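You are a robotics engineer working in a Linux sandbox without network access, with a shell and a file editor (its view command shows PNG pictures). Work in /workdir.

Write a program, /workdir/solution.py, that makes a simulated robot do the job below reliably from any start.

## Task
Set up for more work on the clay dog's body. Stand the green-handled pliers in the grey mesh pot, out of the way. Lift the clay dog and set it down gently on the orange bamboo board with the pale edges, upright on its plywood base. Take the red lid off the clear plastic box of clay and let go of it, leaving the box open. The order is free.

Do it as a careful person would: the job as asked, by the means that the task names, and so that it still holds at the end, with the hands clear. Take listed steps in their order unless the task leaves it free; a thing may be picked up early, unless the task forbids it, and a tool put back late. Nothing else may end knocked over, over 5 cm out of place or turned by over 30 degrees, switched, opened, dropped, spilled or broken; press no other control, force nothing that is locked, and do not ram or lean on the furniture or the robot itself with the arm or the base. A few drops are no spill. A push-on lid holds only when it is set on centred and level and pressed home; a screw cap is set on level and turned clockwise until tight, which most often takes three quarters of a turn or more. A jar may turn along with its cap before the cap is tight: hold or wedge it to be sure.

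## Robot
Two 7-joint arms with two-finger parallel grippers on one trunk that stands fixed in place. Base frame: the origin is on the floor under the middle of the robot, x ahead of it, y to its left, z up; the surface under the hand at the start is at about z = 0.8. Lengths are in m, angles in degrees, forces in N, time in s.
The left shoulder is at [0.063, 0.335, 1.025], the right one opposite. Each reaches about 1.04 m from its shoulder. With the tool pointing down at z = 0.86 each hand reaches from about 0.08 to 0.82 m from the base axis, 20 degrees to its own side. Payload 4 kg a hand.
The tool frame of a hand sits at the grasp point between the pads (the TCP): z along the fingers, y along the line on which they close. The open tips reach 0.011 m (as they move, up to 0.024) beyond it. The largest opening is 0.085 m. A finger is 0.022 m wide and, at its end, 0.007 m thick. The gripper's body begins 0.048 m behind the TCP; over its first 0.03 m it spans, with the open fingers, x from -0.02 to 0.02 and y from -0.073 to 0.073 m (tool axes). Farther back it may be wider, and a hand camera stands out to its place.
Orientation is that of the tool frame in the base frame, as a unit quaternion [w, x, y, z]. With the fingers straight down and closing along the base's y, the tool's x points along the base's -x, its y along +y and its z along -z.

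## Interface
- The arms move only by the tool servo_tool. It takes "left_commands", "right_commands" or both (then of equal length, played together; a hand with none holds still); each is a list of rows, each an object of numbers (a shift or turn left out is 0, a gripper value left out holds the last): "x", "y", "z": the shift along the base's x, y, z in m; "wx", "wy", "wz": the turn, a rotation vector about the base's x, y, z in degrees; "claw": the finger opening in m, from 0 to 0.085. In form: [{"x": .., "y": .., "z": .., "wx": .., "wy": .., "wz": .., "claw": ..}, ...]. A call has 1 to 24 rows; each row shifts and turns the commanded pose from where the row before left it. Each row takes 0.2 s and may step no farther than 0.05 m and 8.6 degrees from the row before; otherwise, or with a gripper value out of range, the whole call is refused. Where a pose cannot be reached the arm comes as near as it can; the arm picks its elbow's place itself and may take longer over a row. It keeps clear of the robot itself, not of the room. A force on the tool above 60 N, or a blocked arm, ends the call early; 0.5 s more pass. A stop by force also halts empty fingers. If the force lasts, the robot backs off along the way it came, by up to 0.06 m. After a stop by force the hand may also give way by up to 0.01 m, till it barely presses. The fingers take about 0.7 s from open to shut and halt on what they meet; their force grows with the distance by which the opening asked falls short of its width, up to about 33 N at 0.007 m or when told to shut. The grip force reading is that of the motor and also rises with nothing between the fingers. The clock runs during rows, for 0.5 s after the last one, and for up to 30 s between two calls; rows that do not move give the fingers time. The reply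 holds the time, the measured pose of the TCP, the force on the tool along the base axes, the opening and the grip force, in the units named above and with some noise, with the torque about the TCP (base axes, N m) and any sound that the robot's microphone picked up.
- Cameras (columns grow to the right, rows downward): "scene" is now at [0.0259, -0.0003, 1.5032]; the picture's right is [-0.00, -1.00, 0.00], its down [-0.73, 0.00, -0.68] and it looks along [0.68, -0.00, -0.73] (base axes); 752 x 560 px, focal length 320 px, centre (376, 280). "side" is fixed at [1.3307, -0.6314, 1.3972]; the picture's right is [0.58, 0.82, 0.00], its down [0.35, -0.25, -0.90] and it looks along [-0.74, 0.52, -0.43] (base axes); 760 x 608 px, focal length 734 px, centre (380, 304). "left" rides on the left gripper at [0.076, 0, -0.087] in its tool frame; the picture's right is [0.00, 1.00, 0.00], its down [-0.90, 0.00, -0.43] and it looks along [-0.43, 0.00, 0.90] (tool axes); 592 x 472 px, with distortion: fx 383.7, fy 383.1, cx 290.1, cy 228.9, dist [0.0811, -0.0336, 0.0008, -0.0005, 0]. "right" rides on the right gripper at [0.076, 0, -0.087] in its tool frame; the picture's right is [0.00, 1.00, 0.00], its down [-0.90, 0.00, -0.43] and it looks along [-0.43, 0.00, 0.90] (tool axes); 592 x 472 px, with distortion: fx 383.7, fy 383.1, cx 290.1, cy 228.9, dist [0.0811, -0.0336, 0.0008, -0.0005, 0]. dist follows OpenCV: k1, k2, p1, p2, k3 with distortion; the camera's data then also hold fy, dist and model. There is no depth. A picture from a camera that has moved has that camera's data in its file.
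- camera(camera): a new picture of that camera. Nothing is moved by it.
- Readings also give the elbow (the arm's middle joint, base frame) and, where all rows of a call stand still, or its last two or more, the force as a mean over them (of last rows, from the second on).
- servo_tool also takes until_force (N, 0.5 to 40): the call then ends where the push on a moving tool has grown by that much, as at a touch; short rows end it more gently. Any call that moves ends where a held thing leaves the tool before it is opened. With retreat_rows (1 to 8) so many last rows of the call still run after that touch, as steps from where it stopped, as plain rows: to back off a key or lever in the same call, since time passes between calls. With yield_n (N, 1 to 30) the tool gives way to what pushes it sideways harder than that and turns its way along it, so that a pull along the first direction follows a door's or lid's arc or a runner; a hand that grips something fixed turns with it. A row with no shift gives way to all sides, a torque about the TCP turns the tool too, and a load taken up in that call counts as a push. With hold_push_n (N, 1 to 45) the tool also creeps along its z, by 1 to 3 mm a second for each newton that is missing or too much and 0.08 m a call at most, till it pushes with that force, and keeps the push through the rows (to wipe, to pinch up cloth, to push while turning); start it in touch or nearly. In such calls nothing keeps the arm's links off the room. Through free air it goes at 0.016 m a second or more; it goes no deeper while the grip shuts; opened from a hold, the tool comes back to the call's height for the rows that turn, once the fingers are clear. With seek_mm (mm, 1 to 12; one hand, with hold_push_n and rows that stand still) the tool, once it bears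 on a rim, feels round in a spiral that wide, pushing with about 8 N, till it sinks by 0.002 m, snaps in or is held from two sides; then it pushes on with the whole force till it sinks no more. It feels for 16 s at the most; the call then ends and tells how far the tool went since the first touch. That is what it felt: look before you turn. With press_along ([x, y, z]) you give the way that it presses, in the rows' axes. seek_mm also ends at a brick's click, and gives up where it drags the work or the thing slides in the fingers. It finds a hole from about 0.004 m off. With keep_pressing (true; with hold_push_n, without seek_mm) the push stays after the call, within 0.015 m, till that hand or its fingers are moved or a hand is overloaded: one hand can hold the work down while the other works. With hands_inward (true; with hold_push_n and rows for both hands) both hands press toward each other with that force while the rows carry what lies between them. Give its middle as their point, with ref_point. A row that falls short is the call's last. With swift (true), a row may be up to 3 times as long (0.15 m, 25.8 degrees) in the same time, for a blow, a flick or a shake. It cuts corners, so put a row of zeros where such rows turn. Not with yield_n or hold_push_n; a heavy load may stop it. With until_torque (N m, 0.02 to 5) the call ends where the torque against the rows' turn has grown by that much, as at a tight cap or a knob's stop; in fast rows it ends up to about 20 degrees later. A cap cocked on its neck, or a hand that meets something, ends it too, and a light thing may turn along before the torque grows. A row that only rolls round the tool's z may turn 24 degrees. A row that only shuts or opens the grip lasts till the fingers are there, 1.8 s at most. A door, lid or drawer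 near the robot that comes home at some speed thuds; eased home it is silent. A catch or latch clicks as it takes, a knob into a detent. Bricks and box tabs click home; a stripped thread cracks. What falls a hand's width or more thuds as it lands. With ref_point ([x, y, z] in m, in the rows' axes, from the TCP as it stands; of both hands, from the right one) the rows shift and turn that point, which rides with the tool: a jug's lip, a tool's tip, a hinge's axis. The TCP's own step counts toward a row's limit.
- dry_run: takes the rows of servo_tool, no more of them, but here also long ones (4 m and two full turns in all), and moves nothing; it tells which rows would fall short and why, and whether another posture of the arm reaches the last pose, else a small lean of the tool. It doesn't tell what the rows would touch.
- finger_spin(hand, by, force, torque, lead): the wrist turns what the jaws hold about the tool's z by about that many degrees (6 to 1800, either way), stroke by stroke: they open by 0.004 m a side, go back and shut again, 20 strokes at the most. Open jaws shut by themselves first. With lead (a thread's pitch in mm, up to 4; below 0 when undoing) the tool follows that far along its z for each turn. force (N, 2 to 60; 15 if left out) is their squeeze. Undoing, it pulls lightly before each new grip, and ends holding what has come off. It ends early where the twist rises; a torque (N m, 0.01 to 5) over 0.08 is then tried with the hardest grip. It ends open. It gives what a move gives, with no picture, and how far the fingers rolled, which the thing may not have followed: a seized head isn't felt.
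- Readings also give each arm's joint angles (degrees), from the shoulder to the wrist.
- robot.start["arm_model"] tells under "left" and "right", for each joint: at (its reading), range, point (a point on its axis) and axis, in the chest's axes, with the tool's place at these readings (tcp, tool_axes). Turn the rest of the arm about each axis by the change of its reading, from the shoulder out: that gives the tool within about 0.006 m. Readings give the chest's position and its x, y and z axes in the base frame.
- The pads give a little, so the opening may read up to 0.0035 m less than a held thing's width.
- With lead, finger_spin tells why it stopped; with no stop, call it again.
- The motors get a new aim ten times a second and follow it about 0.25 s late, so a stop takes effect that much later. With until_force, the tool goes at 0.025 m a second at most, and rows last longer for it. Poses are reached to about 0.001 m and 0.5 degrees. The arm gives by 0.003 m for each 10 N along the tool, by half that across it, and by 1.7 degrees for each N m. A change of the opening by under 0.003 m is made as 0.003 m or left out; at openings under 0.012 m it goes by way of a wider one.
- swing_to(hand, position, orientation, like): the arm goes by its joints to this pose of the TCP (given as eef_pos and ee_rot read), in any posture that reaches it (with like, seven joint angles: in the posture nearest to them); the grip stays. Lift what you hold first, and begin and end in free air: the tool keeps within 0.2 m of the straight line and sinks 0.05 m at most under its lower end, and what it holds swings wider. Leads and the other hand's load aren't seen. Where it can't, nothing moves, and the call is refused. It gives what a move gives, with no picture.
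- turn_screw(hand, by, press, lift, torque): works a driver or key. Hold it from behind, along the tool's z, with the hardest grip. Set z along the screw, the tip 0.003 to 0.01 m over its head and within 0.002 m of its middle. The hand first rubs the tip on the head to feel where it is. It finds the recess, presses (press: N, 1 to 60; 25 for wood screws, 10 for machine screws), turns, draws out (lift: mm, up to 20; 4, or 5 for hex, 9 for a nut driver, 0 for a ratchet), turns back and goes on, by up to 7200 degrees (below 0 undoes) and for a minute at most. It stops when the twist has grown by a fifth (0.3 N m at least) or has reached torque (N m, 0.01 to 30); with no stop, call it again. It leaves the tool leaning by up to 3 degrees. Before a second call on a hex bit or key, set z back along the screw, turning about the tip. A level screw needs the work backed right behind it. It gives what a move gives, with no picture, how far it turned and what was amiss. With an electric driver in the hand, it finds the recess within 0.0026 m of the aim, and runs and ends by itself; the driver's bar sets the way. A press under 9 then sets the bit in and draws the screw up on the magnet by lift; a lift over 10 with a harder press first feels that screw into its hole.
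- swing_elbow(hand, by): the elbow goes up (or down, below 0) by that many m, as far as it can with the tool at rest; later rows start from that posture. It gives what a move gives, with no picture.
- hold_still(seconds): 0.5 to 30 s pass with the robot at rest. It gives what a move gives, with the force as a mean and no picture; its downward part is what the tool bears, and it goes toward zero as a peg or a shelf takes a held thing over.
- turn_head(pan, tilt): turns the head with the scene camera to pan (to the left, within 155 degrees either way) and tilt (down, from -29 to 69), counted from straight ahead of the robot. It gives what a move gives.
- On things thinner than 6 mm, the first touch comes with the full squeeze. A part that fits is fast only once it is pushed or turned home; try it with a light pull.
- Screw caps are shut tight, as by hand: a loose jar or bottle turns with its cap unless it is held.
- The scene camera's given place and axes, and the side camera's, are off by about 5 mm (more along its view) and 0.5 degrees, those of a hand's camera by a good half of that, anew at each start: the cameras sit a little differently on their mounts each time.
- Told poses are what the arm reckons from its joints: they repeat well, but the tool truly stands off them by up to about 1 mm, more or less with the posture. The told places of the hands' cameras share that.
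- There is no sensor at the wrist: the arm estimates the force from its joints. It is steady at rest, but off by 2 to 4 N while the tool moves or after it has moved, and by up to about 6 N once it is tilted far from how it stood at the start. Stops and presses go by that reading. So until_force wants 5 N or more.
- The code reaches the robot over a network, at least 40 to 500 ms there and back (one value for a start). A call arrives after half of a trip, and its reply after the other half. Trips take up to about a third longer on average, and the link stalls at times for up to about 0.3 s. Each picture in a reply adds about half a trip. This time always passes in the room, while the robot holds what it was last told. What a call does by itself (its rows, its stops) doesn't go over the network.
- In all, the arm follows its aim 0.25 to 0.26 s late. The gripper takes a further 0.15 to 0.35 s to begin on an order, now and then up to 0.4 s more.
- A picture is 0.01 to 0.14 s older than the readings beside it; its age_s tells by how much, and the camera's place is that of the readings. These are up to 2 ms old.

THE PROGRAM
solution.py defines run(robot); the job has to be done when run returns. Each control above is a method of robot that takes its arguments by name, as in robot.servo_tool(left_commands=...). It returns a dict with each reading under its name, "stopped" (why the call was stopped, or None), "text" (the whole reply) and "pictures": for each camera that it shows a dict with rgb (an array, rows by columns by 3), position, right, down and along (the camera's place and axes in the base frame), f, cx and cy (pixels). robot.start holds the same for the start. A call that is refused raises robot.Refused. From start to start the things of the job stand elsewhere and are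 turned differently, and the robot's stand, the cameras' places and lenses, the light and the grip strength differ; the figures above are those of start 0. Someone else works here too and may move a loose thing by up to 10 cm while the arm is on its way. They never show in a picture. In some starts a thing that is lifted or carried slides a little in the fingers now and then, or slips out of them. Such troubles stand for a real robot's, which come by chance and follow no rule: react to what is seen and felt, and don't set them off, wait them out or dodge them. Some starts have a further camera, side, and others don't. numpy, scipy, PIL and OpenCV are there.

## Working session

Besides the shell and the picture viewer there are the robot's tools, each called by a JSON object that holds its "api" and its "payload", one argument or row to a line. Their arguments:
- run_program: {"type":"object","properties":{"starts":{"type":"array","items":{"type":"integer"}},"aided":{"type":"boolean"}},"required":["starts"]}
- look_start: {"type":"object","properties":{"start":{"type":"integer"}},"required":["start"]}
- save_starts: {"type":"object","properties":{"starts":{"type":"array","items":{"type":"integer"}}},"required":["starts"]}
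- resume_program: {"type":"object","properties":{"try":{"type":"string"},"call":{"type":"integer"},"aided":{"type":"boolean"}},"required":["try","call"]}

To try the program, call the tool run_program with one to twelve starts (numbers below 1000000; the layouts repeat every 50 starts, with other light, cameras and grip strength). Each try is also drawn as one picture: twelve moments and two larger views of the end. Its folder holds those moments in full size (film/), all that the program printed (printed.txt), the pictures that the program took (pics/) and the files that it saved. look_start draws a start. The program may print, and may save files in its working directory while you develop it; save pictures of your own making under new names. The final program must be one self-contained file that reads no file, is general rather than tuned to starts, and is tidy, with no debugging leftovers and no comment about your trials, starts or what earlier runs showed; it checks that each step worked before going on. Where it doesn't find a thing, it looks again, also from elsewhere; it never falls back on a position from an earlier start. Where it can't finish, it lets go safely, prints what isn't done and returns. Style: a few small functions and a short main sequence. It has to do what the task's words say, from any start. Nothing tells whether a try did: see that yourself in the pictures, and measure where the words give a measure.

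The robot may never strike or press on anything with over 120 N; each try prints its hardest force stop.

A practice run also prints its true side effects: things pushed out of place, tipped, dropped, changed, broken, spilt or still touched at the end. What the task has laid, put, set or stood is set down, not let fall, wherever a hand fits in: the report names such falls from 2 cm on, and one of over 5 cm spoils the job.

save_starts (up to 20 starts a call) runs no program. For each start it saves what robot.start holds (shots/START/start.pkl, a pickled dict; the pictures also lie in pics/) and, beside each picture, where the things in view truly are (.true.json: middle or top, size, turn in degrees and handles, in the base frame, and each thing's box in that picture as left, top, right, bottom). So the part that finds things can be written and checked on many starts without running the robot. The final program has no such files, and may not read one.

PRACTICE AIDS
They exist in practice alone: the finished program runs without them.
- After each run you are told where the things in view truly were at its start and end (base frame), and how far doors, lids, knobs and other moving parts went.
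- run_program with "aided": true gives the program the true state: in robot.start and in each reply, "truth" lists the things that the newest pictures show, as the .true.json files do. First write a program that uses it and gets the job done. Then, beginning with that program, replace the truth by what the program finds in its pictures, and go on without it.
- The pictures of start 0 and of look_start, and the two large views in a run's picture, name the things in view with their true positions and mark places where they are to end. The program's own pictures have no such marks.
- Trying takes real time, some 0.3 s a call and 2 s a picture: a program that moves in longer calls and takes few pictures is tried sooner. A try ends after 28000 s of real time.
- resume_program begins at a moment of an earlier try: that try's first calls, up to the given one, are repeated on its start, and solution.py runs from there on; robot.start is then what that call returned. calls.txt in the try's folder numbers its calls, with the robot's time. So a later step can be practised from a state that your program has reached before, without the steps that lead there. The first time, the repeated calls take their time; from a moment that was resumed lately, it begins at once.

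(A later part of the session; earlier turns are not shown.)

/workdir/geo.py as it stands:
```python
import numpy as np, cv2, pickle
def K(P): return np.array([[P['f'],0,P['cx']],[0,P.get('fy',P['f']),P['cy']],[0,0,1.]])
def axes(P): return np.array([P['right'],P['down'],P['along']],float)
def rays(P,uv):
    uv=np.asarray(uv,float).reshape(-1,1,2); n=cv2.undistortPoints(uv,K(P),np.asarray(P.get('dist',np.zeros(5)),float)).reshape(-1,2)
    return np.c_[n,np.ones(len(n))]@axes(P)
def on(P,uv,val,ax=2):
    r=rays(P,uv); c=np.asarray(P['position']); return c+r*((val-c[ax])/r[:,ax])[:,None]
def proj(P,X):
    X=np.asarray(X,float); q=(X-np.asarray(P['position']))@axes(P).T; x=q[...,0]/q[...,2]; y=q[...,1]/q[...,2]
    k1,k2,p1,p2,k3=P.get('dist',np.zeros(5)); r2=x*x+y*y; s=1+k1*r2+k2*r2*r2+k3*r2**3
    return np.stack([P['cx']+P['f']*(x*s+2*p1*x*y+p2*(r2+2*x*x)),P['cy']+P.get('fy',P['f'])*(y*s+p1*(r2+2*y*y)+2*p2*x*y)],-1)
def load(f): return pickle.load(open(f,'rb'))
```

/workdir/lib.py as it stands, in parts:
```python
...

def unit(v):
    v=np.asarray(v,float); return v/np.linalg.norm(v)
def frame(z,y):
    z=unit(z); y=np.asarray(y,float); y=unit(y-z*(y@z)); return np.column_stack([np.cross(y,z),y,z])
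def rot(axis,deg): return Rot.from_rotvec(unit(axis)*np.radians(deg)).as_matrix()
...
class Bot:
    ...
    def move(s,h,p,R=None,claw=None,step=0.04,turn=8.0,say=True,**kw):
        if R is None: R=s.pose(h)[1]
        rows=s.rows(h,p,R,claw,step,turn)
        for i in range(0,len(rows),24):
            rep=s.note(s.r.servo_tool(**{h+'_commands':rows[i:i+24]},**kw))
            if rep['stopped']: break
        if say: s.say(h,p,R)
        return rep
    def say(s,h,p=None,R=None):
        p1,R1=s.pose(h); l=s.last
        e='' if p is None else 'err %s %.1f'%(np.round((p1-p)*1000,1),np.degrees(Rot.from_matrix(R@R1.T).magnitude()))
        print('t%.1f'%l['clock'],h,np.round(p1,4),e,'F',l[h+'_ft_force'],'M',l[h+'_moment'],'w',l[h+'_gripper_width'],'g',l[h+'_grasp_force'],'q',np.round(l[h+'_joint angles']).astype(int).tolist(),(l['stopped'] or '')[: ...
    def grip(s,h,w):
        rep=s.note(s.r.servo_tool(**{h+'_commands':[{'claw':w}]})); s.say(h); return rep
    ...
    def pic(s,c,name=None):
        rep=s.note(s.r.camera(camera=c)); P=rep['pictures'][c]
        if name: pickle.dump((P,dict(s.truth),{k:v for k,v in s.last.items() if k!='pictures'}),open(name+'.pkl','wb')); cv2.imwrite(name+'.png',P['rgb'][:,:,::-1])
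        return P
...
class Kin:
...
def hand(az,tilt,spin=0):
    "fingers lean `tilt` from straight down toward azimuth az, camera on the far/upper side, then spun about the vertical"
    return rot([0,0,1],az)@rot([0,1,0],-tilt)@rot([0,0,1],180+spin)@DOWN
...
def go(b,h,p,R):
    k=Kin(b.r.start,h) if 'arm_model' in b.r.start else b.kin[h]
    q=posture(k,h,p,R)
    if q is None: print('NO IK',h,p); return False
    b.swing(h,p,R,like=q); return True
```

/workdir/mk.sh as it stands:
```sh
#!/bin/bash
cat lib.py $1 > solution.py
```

{"api": "run_program", "payload": {
  "starts": [0,11,10,18],
  "aided": true
}}

```text
start 0: the program ran to its end; ended at 68 s after 27 calls; force stops 0; side effects: none; picture: runs/010_start0/film.png
truly, at the start (base frame, m): long-nosed pliers middle [0.743, 0.158, 0.871], turned -121.0 degrees; tool pot middle [0.36, 0.421, 0.849], turned -120.0 degrees; clay dog model middle [0.507, -0.322, 0.923], turned 179.0 degrees; bamboo board middle [0.838, 0.102, 0.86], turned -69.0 degrees; scrap box middle [0.42, 0.07, 0.83], turned 0.0 degrees; lid middle [0.42, 0.07, 0.859], turned 0.0 degrees; thick clay roll middle [0.418, 0.072, 0.82]; steel spatula middle [0.695, -0.138, 0.858], turned -95.0 degrees; purple clay shaper middle [0.74, -0.136, 0.858], turned -107.0 degrees; clay strip middle [0.467, -0.369, 0.823]; clay nugget middle [0.762, -0.205, 0.86]
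truly, at the end (base frame, m): long-nosed pliers middle [0.743, 0.158, 0.871], turned -121.0 degrees; tool pot middle [0.36, 0.421, 0.849], turned -120.0 degrees; clay dog model middle [0.413, -0.2, 0.923], turned -155.0 degrees; bamboo board middle [0.838, 0.102, 0.86], turned -69.0 degrees; scrap box middle [0.42, 0.07, 0.83], turned 0.0 degrees; clay strip middle [0.396, -0.258, 0.823]; lid middle [0.42, 0.07, 0.859], turned 0.0 degrees; thick clay roll middle [0.418, 0.072, 0.82]; steel spatula middle [0.695, -0.138, 0.858], turned -95.0 degrees; purple clay shaper middle [0.74, -0.136, 0.858], turned -107.0 degrees; clay nugget middle [0.762, -0.205, 0.86]; middle bench drawer middle [0.521, -0.05, 0.663], slid to 0.0 (shut 0.0, open 0.36)
truly, parts that move: left bench drawer slides from 0 (shut) to 360 (open) mm: 0 at the start, 0 to 0 on the way, 0 at the end; pliers arm turns from 0 (shut) to 32 (open) degrees: 0 at the start, 0 to 0 on the way, 0 at the end; plywood turntable turns from 0 (shut) to 360 (open) degrees: 0 at the start, 0 to 0 on the way, 0 at the end; calipers leg turns from -10 (shut) to 70 (open) degrees: 0 at the start, 0 to 0 on the way, 0 at the end; right bench drawer slides from 0 (shut) to 360 (open) mm: 0 at the start, 0 to 0 on the way, 0 at the end; middle bench drawer slides from 0 (shut) to 360 (open) mm: 0 at the start, 0 to 0 on the way, 0 at the end
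t9.1 left [0.4802 0.2801 1.2797] err [ 0.2  0.1 -0.3] 0.3 F [0.4, 1.6, -0.7] M [-0.13, 0.02, -0.32] w 0.0851 g 0.2 q [21, 0, 11, 69, 4, 87, -8]  
t18.1 right [ 0.4705 -0.2701  1.3003] err [ 0.5 -0.1  0.3] 0.2 F [1.5, 0.9, 0.9] M [-0.08, 0.16, 0.04] w 0.0851 g 0.0 q [14, 0, 2, 64, 5, 91, -10]  
t23.4 right [ 0.4567 -0.2964  1.1788] err [-0.   0.6 -0.2] 0.2 F [0.4, 1.7, 1.5] M [-0.16, 0.18, -0.02] w 0.0851 g 0.1 q [10, -6, 3, 93, 4, 68, -8]  
t28.8 left [0.3193 0.4204 1.049 ] err [-0.2 -0.6 -0. ] 0.4 F [-0.3, 1.8, -1.0] M [-0.1, 0.02, -0.31] w 0.0851 g 0.0 q [15, -26, 29, 128, 8, 51, 10]  
t32.9 left [0.6566 0.1243 1.1402] err [-0.1 -0.9 -0.1] 0.5 F [0.6, 1.7, -1.7] M [0.08, 0.07, -0.32] w 0.0851 g 0.1 q [27, 15, 4, 88, 16, 34, -23]  
t37.6 left [0.6761 0.1696 1.0079] err [ 0.1 -0.2  0.8] 0.2 F [-0.1, 0.3, -1.8] M [0.08, 0.06, -0.02] w 0.0851 g 0.1 q [17, 24, 0, 98, 13, 19, -17]  
t41.2 left [0.45   0.3006 1.2498] err [ 0.   0.6 -0.2] 0.5 F [0.4, 0.9, -1.6] M [0.15, 0.08, -0.09] w 0.0851 g 0.0 q [6, -6, 0, 80, 2, 81, -5]  
NO IK right [ 0.32754928 -0.322       1.05132524]
t48.8 right [ 0.4464 -0.4906  1.051 ] err [ 0.8  0.  -0.3] 0.3 F [0.4, 3.9, 1.8] M [-0.29, 0.26, -0.04] w 0.0851 g 0.0 q [-78, 49, -37, 86, -38, 91, 126]  
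t65.5 right [ 0.4461 -0.1532  1.0512] err [ 0.5  0.2 -0.1] 0.3 F [0.5, -1.2, 3.1] M [0.31, 0.19, -0.12] w 0.0851 g 0.1 q [74, 46, 28, 85, 42, 97, -129]

start 11: the program ran to its end; ended at 61 s after 27 calls; force stops 0; side effects: none; picture: runs/010_start11/film.png
truly, at the start (base frame, m): long-nosed pliers middle [0.793, 0.108, 0.871], turned -121.0 degrees; tool pot middle [0.494, 0.414, 0.849], turned -110.0 degrees; clay dog model middle [0.572, -0.287, 0.923], turned -3.0 degrees; bamboo board middle [0.888, 0.052, 0.86], turned -69.0 degrees; scrap box middle [0.47, 0.02, 0.83], turned 0.0 degrees; lid middle [0.47, 0.02, 0.859], turned 0.0 degrees; clay strip middle [0.613, -0.241, 0.823]; thick clay roll middle [0.468, 0.022, 0.82]; steel spatula middle [0.745, -0.188, 0.858], turned -95.0 degrees
truly, at the end (base frame, m): long-nosed pliers middle [0.793, 0.108, 0.871], turned -121.0 degrees; tool pot middle [0.494, 0.414, 0.849], turned -110.0 degrees; clay dog model middle [0.569, -0.172, 0.923], turned -32.0 degrees; bamboo board middle [0.888, 0.052, 0.86], turned -69.0 degrees; scrap box middle [0.47, 0.02, 0.83], turned 0.0 degrees; lid middle [0.47, 0.02, 0.859], turned 0.0 degrees; clay strip middle [0.624, -0.151, 0.823]; thick clay roll middle [0.468, 0.022, 0.82]; steel spatula middle [0.745, -0.188, 0.858], turned -95.0 degrees; purple clay shaper middle [0.79, -0.186, 0.858], turned -107.0 degrees; middle bench drawer middle [0.571, -0.1, 0.663], slid to 0.0 (shut 0.0, open 0.36); clay nugget middle [0.812, -0.256, 0.86]; clay crumb middle [0.835, -0.305, 0.857], turned -20.0 degrees
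truly, parts that move: left bench drawer slides from 0 (shut) to 360 (open) mm: 0 at the start, 0 to 0 on the way, 0 at the end; pliers arm turns from 0 (shut) to 32 (open) degrees: 0 at the start, 0 to 0 on the way, 0 at the end; plywood turntable turns from 0 (shut) to 360 (open) degrees: 0 at the start, 0 to 0 on the way, 0 at the end; calipers leg turns from -10 (shut) to 70 (open) degrees: 0 at the start, 0 to 0 on the way, 0 at the end; right bench drawer slides from 0 (shut) to 360 (open) mm: 0 at the start, 0 to 0 on the way, 0 at the end; middle bench drawer slides from 0 (shut) to 360 (open) mm: 0 at the start, 0 to 0 on the way, 0 at the end
t9.3 left [0.4802 0.28   1.2798] err [ 0.2  0.  -0.2] 0.2 F [0.6, -1.7, -2.5] M [0.34, 0.16, 0.05] w 0.0852 g 0.1 q [-5, 1, -15, 68, 4, 87, -9]  
t18.2 right [ 0.4697 -0.2701  1.2998] err [-0.3 -0.1 -0.2] 0.4 F [-0.1, -0.3, 0.6] M [0.13, 0.18, 0.02] w 0.0852 g 0.1 q [0, 1, -12, 64, 5, 91, -10]  
t22.1 right [ 0.5226 -0.2612  1.1784] err [ 0.9  0.8 -0.6] 0.2 F [0.0, -0.8, -0.1] M [0.09, 0.18, 0.01] w 0.0852 g 0.1 q [1, 4, -12, 84, 6, 68, -14]  
t26.0 left [0.4532 0.4142 1.0488] err [-0.3  0.2 -0.2] 0.5 F [-1.0, -1.4, -1.6] M [0.25, -0.13, -0.01] w 0.0852 g 0.1 q [-16, -2, 2, 114, -11, 44, 24]  
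t29.2 left [0.7063 0.0751 1.14  ] err [-0.4 -0.1 -0.3] 0.6 F [1.2, -1.4, -0.9] M [0.02, 0.27, -0.26] w 0.0852 g 0.1 q [21, 25, -9, 74, 25, 40, -30]  
t33.5 left [0.7254 0.1188 1.0074] err [-0.6 -1.   0.3] 0.2 F [-1.0, -3.1, 0.6] M [0.3, -0.07, 0.0] w 0.0852 g 0.1 q [16, 32, -8, 85, 25, 26, -30]  
t37.5 left [0.4515 0.301  1.249 ] err [ 1.5  1.  -1. ] 0.2 F [-0.7, -2.4, 0.3] M [0.56, -0.11, -0.06] w 0.0852 g 0.0 q [-3, -5, -8, 80, 1, 81, -5]  
NO IK right [ 0.39254928 -0.287       1.05132524]
t45.0 right [ 0.5101 -0.4555  1.0511] err [-0.5  0.1 -0.2] 0.1 F [-0.7, 0.1, 0.4] M [-0.06, -0.02, 0.09] w 0.0852 g 0.1 q [-71, 50, -39, 84, -40, 84, 122]  
t58.8 right [ 0.5108 -0.1184  1.0515] err [ 0.2 -0.   0.2] 0.2 F [-0.8, -0.9, -0.1] M [0.1, -0.27, 0.23] w 0.0852 g 0.1 q [80, 61, 57, 69, 24, 90, -107]

start 10: the program ran to its end; ended at 60 s after 27 calls; force stops 0; side effects: none; picture: runs/010_start10/film.png
truly, at the start (base frame, m): long-nosed pliers middle [0.843, 0.158, 0.871], turned -121.0 degrees; tool pot middle [0.543, 0.346, 0.849], turned 169.0 degrees; clay dog model middle [0.485, -0.424, 0.923], turned -91.0 degrees; bamboo board middle [0.938, 0.102, 0.86], turned -69.0 degrees; scrap box middle [0.52, 0.07, 0.83], turned 0.0 degrees; lid middle [0.52, 0.07, 0.859], turned 0.0 degrees; thick clay roll middle [0.518, 0.072, 0.82]; clay strip middle [0.532, -0.464, 0.823]
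truly, at the end (base frame, m): long-nosed pliers middle [0.843, 0.158, 0.871], turned -121.0 degrees; tool pot middle [0.543, 0.346, 0.849], turned 169.0 degrees; clay dog model middle [0.426, -0.365, 0.923], turned -96.0 degrees; bamboo board middle [0.938, 0.102, 0.86], turned -69.0 degrees; scrap box middle [0.52, 0.07, 0.83], turned 0.0 degrees; clay strip middle [0.469, -0.408, 0.823]; lid middle [0.52, 0.07, 0.859], turned 0.0 degrees; thick clay roll middle [0.518, 0.072, 0.82]
truly, parts that move: left bench drawer slides from 0 (shut) to 360 (open) mm: 0 at the start, 0 to 0 on the way, 0 at the end; pliers arm turns from 0 (shut) to 32 (open) degrees: 0 at the start, 0 to 0 on the way, 0 at the end; plywood turntable turns from 0 (shut) to 360 (open) degrees: 0 at the start, 0 to 0 on the way, 0 at the end; calipers leg turns from -10 (shut) to 70 (open) degrees: 0 at the start, 0 to 0 on the way, 0 at the end; right bench drawer slides from 0 (shut) to 360 (open) mm: 0 at the start, 0 to 0 on the way, 0 at the end
t9.0 left [0.4805 0.2798 1.2804] err [ 0.5 -0.2  0.4] 0.3 F [-2.3, 1.6, -0.2] M [-0.17, -0.43, -0.03] w 0.0853 g 0.1 q [16, 0, 6, 69, 4, 87, -9]  
t18.1 right [ 0.4697 -0.2696  1.2997] err [-0.3  0.4 -0.3] 0.2 F [-1.7, 0.7, 0.2] M [-0.26, -0.21, -0.06] w 0.0853 g 0.0 q [0, 0, -12, 64, 5, 91, -11]  
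t22.2 right [ 0.4345 -0.3986  1.1793] err [-0.2  0.4  0.3] 0.1 F [-1.9, -1.7, -1.1] M [0.14, -0.24, 0.13] w 0.0853 g 0.0 q [-12, -8, 3, 95, -6, 69, 16]  
t26.4 left [0.5018 0.3472 1.0482] err [-0.7  1.2 -0.8] 0.3 F [-2.7, 0.6, -0.3] M [-0.12, -0.63, 0.05] w 0.0853 g 0.0 q [8, 2, 12, 109, -4, 43, 6]  
t29.4 left [0.7572 0.1241 1.1405] err [ 0.5 -1.1  0.2] 0.3 F [0.3, 2.7, -2.0] M [-0.5, -0.44, -0.15] w 0.0853 g 0.1 q [23, 28, 7, 68, 4, 39, -10]  
t33.1 left [0.7756 0.1696 1.0075] err [-0.4 -0.2  0.4] 0.1 F [-2.6, 1.6, -1.0] M [-0.35, -0.63, -0.14] w 0.0853 g 0.1 q [15, 36, 2, 77, 2, 27, -5]  
t36.4 left [0.4503 0.3002 1.2492] err [ 0.3  0.2 -0.8] 0.2 F [-1.2, 2.6, -2.5] M [-0.49, -0.41, -0.15] w 0.0853 g 0.0 q [12, -6, 5, 80, 4, 81, -7]  
NO IK right [ 0.30554928 -0.424       1.05132524]
t42.1 right [ 0.4234 -0.593   1.0517] err [-0.2 -0.4  0.4] 0.2 F [-2.6, 0.2, 1.3] M [-0.14, -0.24, -0.06] w 0.0853 g 0.1 q [-85, 61, -48, 67, -25, 101, 114]  
t57.5 right [ 0.4243 -0.2556  1.0516] err [ 0.7 -0.2  0.3] 0.3 F [0.4, -0.2, 2.0] M [0.33, -0.03, 0.07] w 0.0853 g 0.0 q [70, 36, 24, 106, 48, 88, -139]

start 18: the program ran to its end; ended at 55 s after 27 calls; force stops 0; side effects: none; picture: runs/010_start18/film.png
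truly, at the start (base frame, m): long-nosed pliers middle [0.843, 0.158, 0.871], turned -121.0 degrees; tool pot middle [0.443, 0.229, 0.849], turned -84.0 degrees; clay dog model middle [0.591, -0.294, 0.923], turned 108.0 degrees; bamboo board middle [0.938, 0.102, 0.86], turned -69.0 degrees; scrap box middle [0.52, 0.07, 0.83], turned 0.0 degrees; lid middle [0.52, 0.07, 0.859], turned 0.0 degrees; thick clay roll middle [0.518, 0.072, 0.82]; clay strip middle [0.534, -0.272, 0.823]
truly, at the end (base frame, m): long-nosed pliers middle [0.843, 0.158, 0.871], turned -121.0 degrees; tool pot middle [0.443, 0.229, 0.849], turned -84.0 degrees; clay dog model middle [0.6, -0.266, 0.923], turned 109.0 degrees; bamboo board middle [0.938, 0.102, 0.86], turned -69.0 degrees; scrap box middle [0.52, 0.07, 0.83], turned 0.0 degrees; clay strip middle [0.541, -0.244, 0.823]; lid middle [0.52, 0.07, 0.859], turned 0.0 degrees; thick clay roll middle [0.518, 0.072, 0.82]; steel spatula middle [0.795, -0.138, 0.858], turned -95.0 degrees; purple clay shaper middle [0.84, -0.136, 0.858], turned -107.0 degrees; middle bench drawer middle [0.621, -0.05, 0.663], slid to 0.0 (shut 0.0, open 0.36); clay nugget middle [0.862, -0.206, 0.86]
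truly, parts that move: pliers arm turns from 0 (shut) to 32 (open) degrees: 0 at the start, 0 to 0 on the way, 0 at the end; plywood turntable turns from 0 (shut) to 360 (open) degrees: 0 at the start, 0 to 0 on the way, 0 at the end; calipers leg turns from -10 (shut) to 70 (open) degrees: 0 at the start, 0 to 0 on the way, 0 at the end; right bench drawer slides from 0 (shut) to 360 (open) mm: 0 at the start, 0 to 0 on the way, 0 at the end; middle bench drawer slides from 0 (shut) to 360 (open) mm: 0 at the start, 0 to 0 on the way, 0 at the end
t8.9 left [0.4798 0.2801 1.2796] err [-0.2  0.1 -0.4] 0.3 F [-0.3, -2.3, -0.1] M [0.05, -0.04, 0.03] w 0.0852 g 0.1 q [-2, 0, -12, 68, 4, 87, -9]  
t17.5 right [ 0.4702 -0.2701  1.2997] err [ 0.2 -0.1 -0.3] 0.3 F [-0.8, -1.7, -0.1] M [0.2, -0.02, 0.25] w 0.0852 g 0.1 q [24, 0, 12, 65, 5, 91, -10]  
t20.5 right [ 0.5409 -0.2686  1.1799] err [0.2 0.4 0.9] 0.2 F [-1.4, -0.8, 2.1] M [0.07, -0.05, 0.24] w 0.0852 g 0.3 q [21, 6, 13, 82, 3, 68, -9]  
t23.9 left [0.4026 0.2291 1.049 ] err [ 0.1  0.1 -0. ] 0.3 F [0.4, -1.3, 0.4] M [-0.03, -0.14, 0.06] w 0.0852 g 0.0 q [0, -8, -21, 119, 8, 46, -26]  
t27.4 left [0.7563 0.1253 1.1409] err [-0.4  0.1  0.6] 0.3 F [-1.3, -0.7, -0.7] M [-0.2, -0.28, -0.04] w 0.0852 g 0.0 q [8, 29, -19, 68, 27, 41, -25]  
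t31.1 left [0.7772 0.1689 1.0068] err [ 1.2 -0.9 -0.3] 0.5 F [0.7, -0.6, -1.3] M [-0.16, -0.07, -0.02] w 0.0852 g 0.0 q [2, 38, -20, 76, 29, 30, -24]  
t34.0 left [0.4504 0.3001 1.2495] err [ 0.4  0.1 -0.5] 0.5 F [0.7, -0.7, -1.8] M [-0.13, -0.26, 0.16] w 0.0852 g 0.1 q [-19, -6, -21, 80, -1, 80, -2]  
NO IK right [ 0.41154928 -0.294       1.05132524]
t41.0 right [ 0.5298 -0.4627  1.0516] err [ 0.2 -0.1  0.3] 0.3 F [-3.6, -4.9, 2.6] M [-0.1, 0.18, -0.24] w 0.0852 g 0.1 q [-70, 53, -41, 80, -39, 84, 118]  
t54.1 right [ 0.5301 -0.1258  1.0514] err [ 0.5 -0.4  0.1] 0.5 F [2.3, 1.8, 3.2] M [0.12, 0.13, -0.27] w 0.0852 g 0.0 q [77, 62, 58, 67, 24, 90, -105]
```

```bash
cd /workdir
cat >> geo.py <<'E'
def cloud(Pa,Pb,near=0.16,block=5):
    ca,cb=np.asarray(Pa['position']),np.asarray(Pb['position']); B=np.linalg.norm(cb-ca)
    x=(cb-ca)/B; y=np.cross(Pa['along'],x); y/=np.linalg.norm(y); A=np.array([x,y,np.cross(x,y)])
    h,w=Pa['rgb'].shape[:2]; f=Pa['f']; n=int(np.ceil(f*B/near/16))*16
    Kn=np.array([[f,0,w/2+n],[0,f,h/2],[0,0,1.]]); ims=[]
    for P in (Pa,Pb):
        m=cv2.initUndistortRectifyMap(K(P),np.asarray(P['dist'],float),A@axes(P).T,Kn,(w+n,h),cv2.CV_32FC1)
        ims.append(cv2.remap(P['rgb'],*m,cv2.INTER_CUBIC))
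    d=cv2.StereoSGBM_create(0,n,block,P1=8*3*block**2,P2=32*3*block**2,disp12MaxDiff=1,uniquenessRatio=10,speckleWindowSize=100,speckleRange=1,mode=cv2.STEREO_SGBM_MODE_HH).compute(*ims)/16.
    v,u=np.nonzero(d>5); z=f*B/d[v,u]
    X=np.c_[(u-Kn[0,2])/f*z,(v-Kn[1,2])/f*z,z]@A+ca
    return X,ims[0][v,u],d,ims[0]
E
cat > a1.py <<'E'
from geo import *; import time
rows=[]
for s in (0,11,10,18):
    d=f'runs/010_start{s}/'
    print(s,[(n,load(d+n+'.pkl')[1]['clay dog model']['centre'][:2]) for n in ('rsurvey_a','dogtop_b','dogside1_a','dogside1_b','dogside2_a')])
    row=[]
    for n in ('rsurvey','dogtop'):
        a,b=load(d+n+'_a.pkl')[0],load(d+n+'_b.pkl')[0]; t=time.time()
        X,C,D,im=cloud(a,b); 
        H=np.zeros(D.shape); H[D>5]=X[:,2]
        Hc=cv2.applyColorMap(np.clip((H-0.78)/0.28*255,0,255).astype(np.uint8),cv2.COLORMAP_JET); Hc[D<=5]=0
        row+=[im[:,-592:,::-1],Hc[:,-592:]]
    rows.append(np.hstack(row))
print(time.time()-t)
cv2.imwrite('view/a.png',cv2.resize(np.vstack(rows[:3]),None,fx=.7,fy=.7,interpolation=cv2.INTER_AREA))
E
python3 a1.py
```

```text
0 [('rsurvey_a', [0.507, -0.322]), ('dogtop_b', [0.507, -0.322]), ('dogside1_a', [0.507, -0.322]), ('dogside1_b', [0.507, -0.322]), ('dogside2_a', [0.413, -0.2])]
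11 [('rsurvey_a', [0.572, -0.287]), ('dogtop_b', [0.572, -0.287]), ('dogside1_a', [0.572, -0.287]), ('dogside1_b', [0.572, -0.287]), ('dogside2_a', [0.569, -0.172])]
10 [('rsurvey_a', [0.485, -0.424]), ('dogtop_b', [0.485, -0.424]), ('dogside1_a', [0.485, -0.424]), ('dogside1_b', [0.485, -0.424]), ('dogside2_a', [0.426, -0.365])]
18 [('rsurvey_a', [0.591, -0.294]), ('dogtop_b', [0.591, -0.294]), ('dogside1_a', [0.591, -0.294]), ('dogside1_b', [0.591, -0.294]), ('dogside2_a', [0.6, -0.266])]
0.24333620071411133
```

View /workdir/view/a.png

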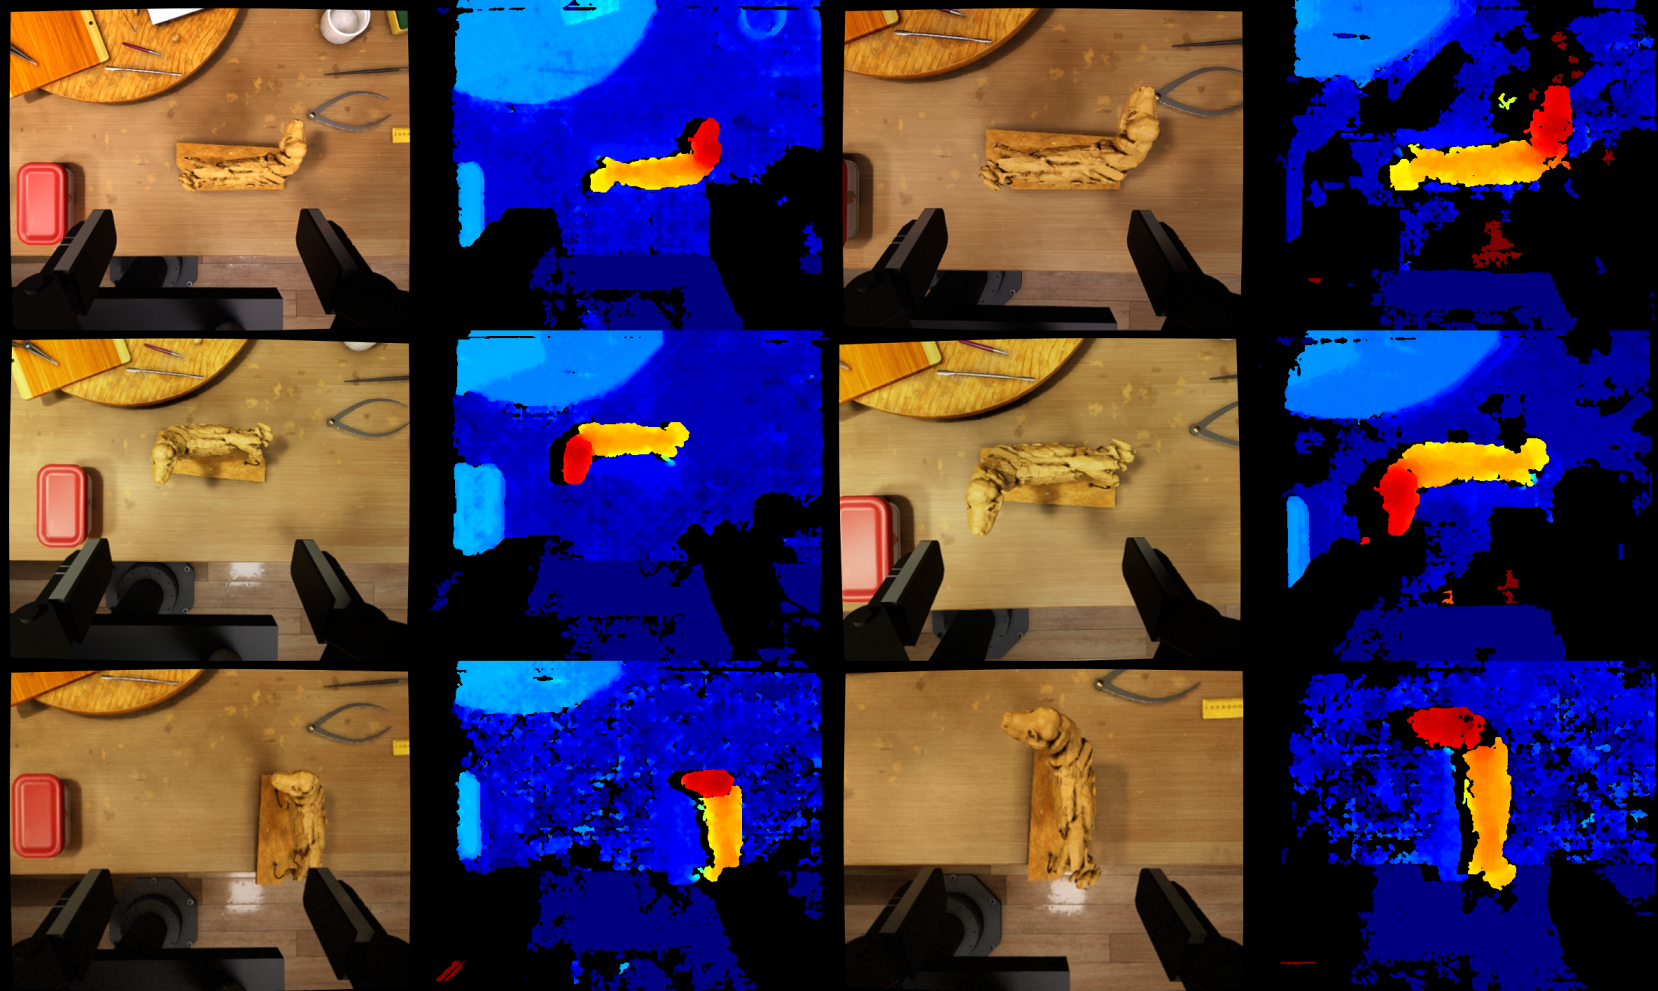

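```bash
cd /workdir
cat > a2.py <<'E'
from geo import *
pts=[];cols=[]
for s in (0,11,10,18):
    d=f'runs/010_start{s}/'
    for n in ('dogtop','dogside1','dogside2'):
        (a,T,_),(b,T2,_)=load(d+n+'_a.pkl'),load(d+n+'_b.pkl'); t=T['clay dog model']
        if t['centre']!=T2['clay dog model']['centre']: continue
        X,C,D,im=cloud(a,b,0.17); h=np.radians(t['yaw']+90); c,s_=np.cos(h),np.sin(h)
        L=(X-[*t['centre'][:2],0.8])@np.array([[c,-s_,0],[s_,c,0],[0,0,1]])
        k=(abs(L[:,0])<.135)&(abs(L[:,1])<.08)&(L[:,2]>0.008)&(L[:,2]<.255)
        pts.append(L[k]);cols.append(C[k])
L=np.vstack(pts);C=np.vstack(cols); np.save('dogcloud.npy',np.c_[L,C])
S=2.4
def draw(L,C,i,j,k,sg,size=(0.28,0.28),org=(0.14,0.265)):
    im=np.zeros((int(size[1]*1000*S),int(size[0]*1000*S),3),np.uint8); o=np.argsort(sg*L[:,k])
    u=((L[o,i]+org[0])*1000*S).astype(int); v=((org[1]-L[o,j])*1000*S).astype(int); m=(u>=0)&(v>=0)&(u<im.shape[1])&(v<im.shape[0])
    im[v[m],u[m]]=C[o][m][:,::-1]
    for g in np.arange(-0.14,0.27,0.02):
        x=int((g+org[0])*1000*S); y=int((org[1]-g)*1000*S); col=(0,200,0) if abs(g)<1e-6 else (70,70,70)
        im[::4,x:x+1]=col if 0<=x<im.shape[1] else 0
        if 0<=y<im.shape[0]: im[y,::4]=col
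        cv2.putText(im,'%d'%round(g*1000),(x+1,10),0,.33,(255,255,255)); cv2.putText(im,'%d'%round(g*1000),(1,y-1),0,.33,(255,255,255))
    return im
A=np.hstack([draw(L,C,0,2,1,-1),draw(L,C,0,1,2,1,org=(.14,.14))])
secs=[]
for x in (-0.05,-0.025,0,0.025,0.05):
    k=abs(L[:,0]-x)<0.003; im=draw(L[k],C[k],1,2,0,1,size=(0.112,0.14),org=(0.07,0.22)); cv2.putText(im,str(x),(100,320),0,.6,(0,255,255)); secs.append(im)
B=np.hstack(secs); B=cv2.copyMakeBorder(B,0,0,0,A.shape[1]-B.shape[1],0)
cv2.imwrite('view/a.png',np.vstack([A,B]))
E
python3 a2.py
```

```text
(no output)
```

View /workdir/view/a.png

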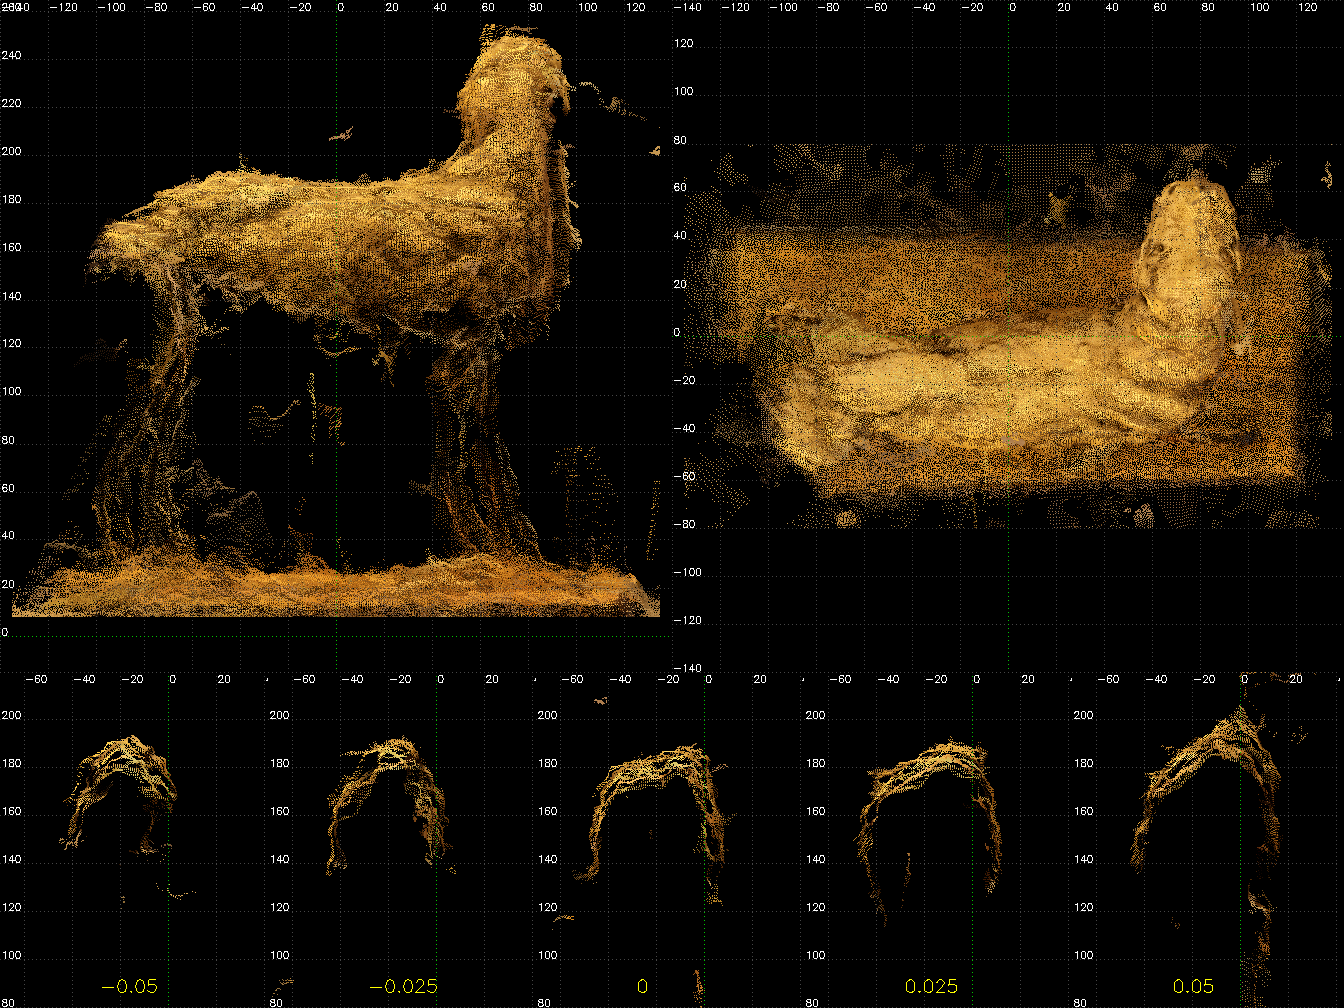

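```bash
cd /workdir
cat >> geo.py <<'E'
def ortho(P,c,az,z,half,res):
    a=np.radians(az); u=np.arange(-half[0],half[0],res); v=np.arange(half[1],-half[1],-res); U,V=np.meshgrid(u,v)
    X=np.stack([c[0]+U*np.cos(a)-V*np.sin(a),c[1]+U*np.sin(a)+V*np.cos(a),np.full(U.shape,z)],-1)
    m=proj(P,X).astype(np.float32); return cv2.remap(P['rgb'],m[...,0],m[...,1],cv2.INTER_CUBIC)
def grid(im,half,res,step):
    im=np.ascontiguousarray(im[:,:,::-1])
    for g in np.arange(-1,1,step):
        x=int(round((g+half[0])/res)); y=int(round((half[1]-g)/res))
        if 0<=x<im.shape[1]: im[::5,x]=255; cv2.putText(im,'%d'%round(g*1000),(x+1,10),0,.35,(255,255,255))
        if 0<=y<im.shape[0]: im[y,::5]=255; cv2.putText(im,'%d'%round(g*1000),(1,y-1),0,.35,(255,255,255))
    return im
E
cat > a3.py <<'E'
from geo import *
P,T,_=load('runs/010_start10/pliers.pkl'); t=T['long-nosed pliers']
A=grid(ortho(P,t['centre'],t['yaw'],0.873,(0.12,0.05),0.00025),(0.12,0.05),0.00025,0.02)
P,T,_=load('runs/010_start10/board_b.pkl'); t=T['bamboo board']
B=grid(ortho(P,t['centre'],t['yaw']+90,0.866,(0.288,0.2),0.0006),(0.288,0.2),0.0006,0.05)
cv2.imwrite('view/a.png',np.vstack([A[:,:960],B[:,:960]]))
E
python3 a3.py
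```

```text
(no output)
```

View /workdir/view/a.png

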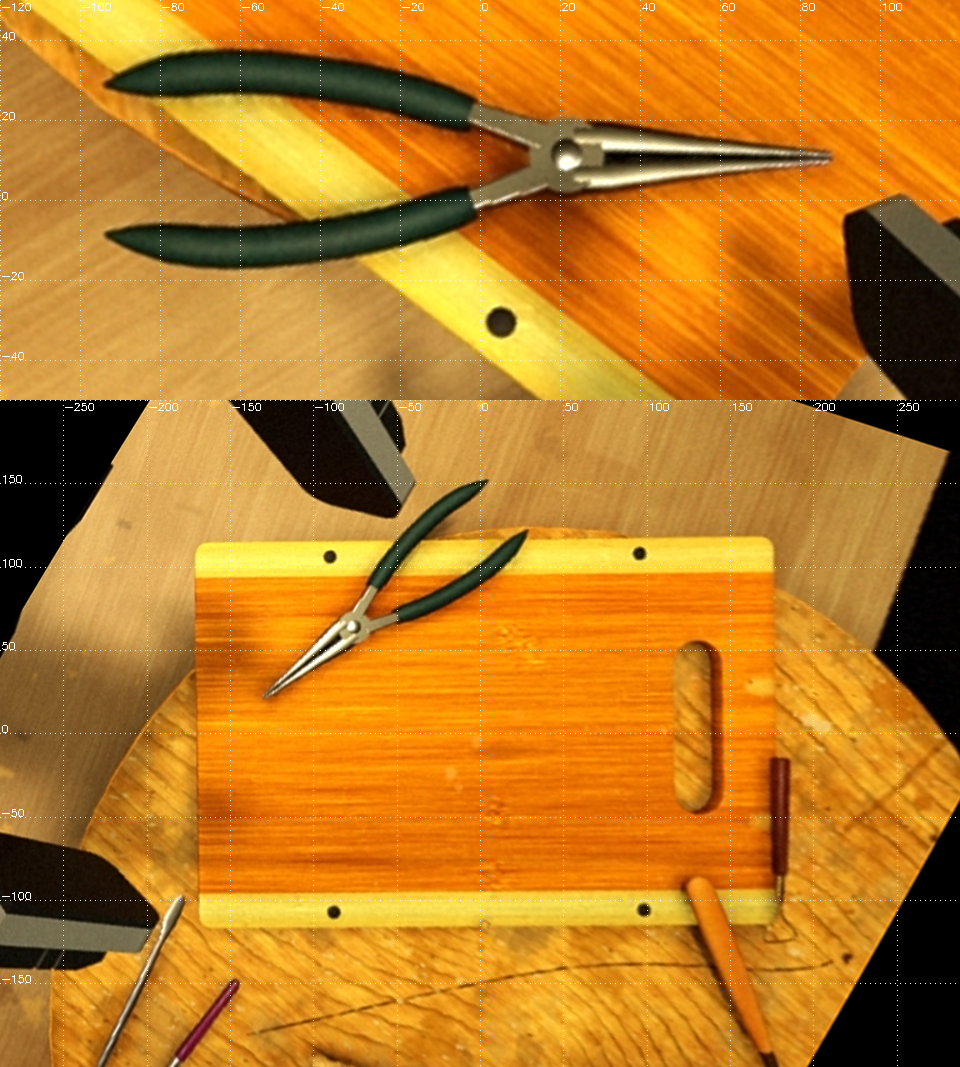

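```bash
cd /workdir
cat >> lib.py <<'E'
def ext(w): return 0.0236-0.0568+np.sqrt(0.05715**2-(w/2-0.006)**2)
def dirn(az): return np.array([np.cos(np.radians(az)),np.sin(np.radians(az)),0])
Z=np.array([0,0,1.])
def show(b,*names):
    for n in names:
        t=b.truth[n]; print('   ',n,t['centre'],t.get('yaw'),'tilt',t.get('tilt'),t.get('foot_top_z'))
E
cat > e8.py <<'E'
def run(robot):
    b=Bot(robot); T=b.truth; k=Kin(robot.start,'left')
    t=T['long-nosed pliers']; pot=np.array(T['tool pot']['centre']); yaw=t['yaw']
    G=np.array(t['centre'])+dirn(yaw)*-0.042+dirn(yaw+90)*0.0105; G[2]=0.8715
    go(b,'right',[0.40,-0.35,1.3],hand(0,25))
    for tau in range(0,40,2):
        R=rot(dirn(yaw),-tau)@frame([0,0,-1],np.cross(-Z,-dirn(yaw)))
        s=ext(0.049)-(0.004+0.0245*np.sin(np.radians(tau)))/np.cos(np.radians(tau)); p=G-R[:,2]*s
        if np.linalg.norm(p-R[:,2]*0.309+Z*0.03-k.pt[1])<0.722: break
    print(tau,np.round(R,2).tolist())
    go(b,'left',p-R[:,2]*0.05+Z*0.1-[0.1,0,0],R)
    b.move('left',p-R[:,2]*0.06,R,claw=0.066); b.pic('left','p0')
    b.move('left',p,R,step=0.005,until_force=6)
    b.grip('left',0.0); b.pic('left','p1'); show(b,'long-nosed pliers')
    b.move('left',p+Z*0.02,R,step=0.01)
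    b.move('left',p+Z*0.1-[0.1,0,0],R); b.pic('left','p2'); show(b,'long-nosed pliers')
    nose=G+dirn(yaw)*0.13; n_t=R.T@(nose-p); a_t=R.T@dirn(yaw)
    az=-50; lean=20
    R2=hand(az,90-lean)
    tip=np.array([pot[0],pot[1],0.807])-dirn(az)*0.018
    p2=tip-R2@n_t
    b.move('left',p2+Z*0.16,R2); b.pic('left','p3'); show(b,'long-nosed pliers')
    ax=R2@a_t
    b.move('left',p2-ax*0.11,R2)
    b.move('left',p2,R2,step=0.01,until_force=6);b.pic('left','p4'); b.pic('side','s4'); show(b,'long-nosed pliers','tool pot')
    b.grip('left',0.085)
    b.move('left',p2-R2[:,2]*0.08,R2);b.pic('left','p5'); b.pic('side','s5'); show(b,'long-nosed pliers','tool pot')
    b.move('left',p2-R2[:,2]*0.08+Z*0.25,R2)
E
./mk.sh e8.py
```

```text
(no output)
```

{"api": "run_program", "payload": {
  "starts": [13],
  "aided": true
}}

```text
start 13: the program ran to its end; ended at 43 s after 24 calls; force stops 0; side effects: none; picture: runs/011_start13/film.png
truly, at the start (base frame, m): long-nosed pliers middle [0.843, 0.108, 0.871], turned -121.0 degrees; tool pot middle [0.428, 0.345, 0.849], turned -103.0 degrees; clay dog model middle [0.599, -0.475, 0.923], turned -3.0 degrees; bamboo board middle [0.938, 0.052, 0.86], turned -69.0 degrees; scrap box middle [0.52, 0.02, 0.83], turned 0.0 degrees; lid middle [0.52, 0.02, 0.859], turned 0.0 degrees; thick clay roll middle [0.518, 0.022, 0.82]; clay strip middle [0.64, -0.429, 0.823]
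truly, at the end (base frame, m): long-nosed pliers middle [0.843, 0.108, 0.871], turned -121.0 degrees; tool pot middle [0.428, 0.345, 0.849], turned -103.0 degrees; clay dog model middle [0.599, -0.475, 0.923], turned -3.0 degrees; bamboo board middle [0.938, 0.052, 0.86], turned -69.0 degrees; scrap box middle [0.52, 0.02, 0.83], turned 0.0 degrees
truly, parts that move: pliers arm turns from 0 (shut) to 32 (open) degrees: 0 at the start, 0 to 0 on the way, 0 at the end; left bench drawer slides from 0 (shut) to 360 (open) mm: 0 at the start, 0 to 0 on the way, 0 at the end
t9.9 right [ 0.3997 -0.35    1.2998] err [-0.3  0.  -0.2] 0.2 F [0.1, 1.3, -0.9] M [-0.31, 0.05, -0.08] w 0.0853 g 0.0 q [-81, 28, -132, 72, 41, 104, -33]  
38 [[0.52, 0.68, -0.53], [0.86, -0.41, 0.32], [0.0, -0.62, -0.79]]
NO IK left [0.798253   0.12379925 1.00826486]
t13.0 left [0.5273 0.1391 1.111 ] err [-376.2   18.5  194.9] 83.8 F [-0.2, 0.3, 1.0] M [-0.05, -0.11, 0.03] w 0.0663 g 0.0 q [0, 49, -66, 40, 34, 118, 175]  
t18.2 left [0.5371 0.1393 1.0941] err [-334.8   -0.4  225.2] 81.1 F [0.1, 0.1, 0.5] M [0.02, -0.06, 0.13] w 0.0663 g 0.0 q [-2, 53, -76, 41, 41, 118, 175]  
t20.0 left [0.537  0.1394 1.0937]  F [-0.3, 0.3, 0.3] M [0.01, -0.06, 0.09] w 0.0 g 26.5 q [-2, 53, -76, 41, 42, 118, 176]  
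    long-nosed pliers [0.843, 0.108, 0.871] -121.0 tilt 0 [0.865, 0.876]
t22.4 left [0.5388 0.1394 1.0896] err [-3.331e+02 -3.000e-01  2.007e+02] 80.7 F [-1.1, 0.2, 1.1] M [-0.04, -0.25, 0.1] w 0.0 g 26.3 q [-2, 54, -78, 42, 43, 117, 175]  
t23.4 left [0.5399 0.1391 1.0887] err [-232.    -0.6  119.8] 80.1 F [-0.3, 0.6, 1.6] M [-0.1, -0.24, 0.16] w 0.0 g 26.9 q [-3, 54, -78, 42, 43, 117, 176]  
    long-nosed pliers [0.843, 0.108, 0.871] -121.0 tilt 0 [0.865, 0.876]
t28.9 left [0.4474 0.3225 1.0882] err [0.4 0.2 0.2] 0.4 F [-0.5, 1.1, -0.8] M [-0.28, -0.09, 0.02] w 0.0 g 27.0 q [-103, 51, -93, 126, -28, 29, 95]  
    long-nosed pliers [0.843, 0.108, 0.871] -121.0 tilt 0 [0.865, 0.876]
t30.5 left [0.4709 0.2924 1.0314] err [-0.3 -1.1  0. ] 0.2 F [-0.1, 2.1, 0.0] M [-0.33, -0.03, -0.07] w 0.0 g 26.6 q [-91, 59, -87, 131, -27, 14, 99]  
t35.7 left [0.4466 0.3227 0.9285] err [-0.4  0.4  0.5] 0.1 F [-0.8, 2.0, -0.4] M [-0.25, -0.14, 0.02] w 0.0 g 26.6 q [-92, 73, -74, 134, -16, 10, 108]  
    long-nosed pliers [0.843, 0.108, 0.871] -121.0 tilt 0 [0.865, 0.876]
    tool pot [0.428, 0.345, 0.849] -103.0 tilt 0 [0.8, 0.898]
t38.6 left [0.4465 0.3222 0.9286]  F [-0.8, 2.0, 0.1] M [-0.27, -0.06, 0.02] w 0.0848 g 0.1 q [-92, 73, -74, 134, -16, 10, 108]  
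t39.8 left [0.3991 0.3802 0.9554] err [0.4 0.3 0. ] 0.3 F [-0.1, 1.2, -2.3] M [-0.37, -0.31, -0.06] w 0.0848 g 0.1 q [-106, 66, -74, 131, -17, 29, 111]  
    long-nosed pliers [0.843, 0.108, 0.871] -121.0 tilt 0 [0.865, 0.876]
    tool pot [0.428, 0.345, 0.849] -103.0 tilt 0 [0.8, 0.898]
t42.9 left [0.3987 0.3807 1.2051] err [-0.   0.8 -0.3] 0.3 F [-0.1, 2.0, -2.1] M [-0.53, -0.28, -0.11] w 0.0848 g 0.0 q [-123, 41, -102, 110, -31, 60, 87]
```

```bash
cd /workdir; sed -i 's/R=rot(dirn(yaw),-tau)/R=rot(dirn(yaw),tau)/' e8.py; sed -i "s/        print('t%.1f'%l\['clock'\]/        log('t%.1f'%l['clock']/" lib.py; sed -i "s/^def unit(v):/def log(*a):\n    with open('log.txt','a') as f: print(*a,file=f)\ndef unit(v):/" lib.py; sed -i "s/t=b.truth\[n\]; print(/t=b.truth[n]; log(/" lib.py; ./mk.sh e8.py
```

```text
(no output)
```

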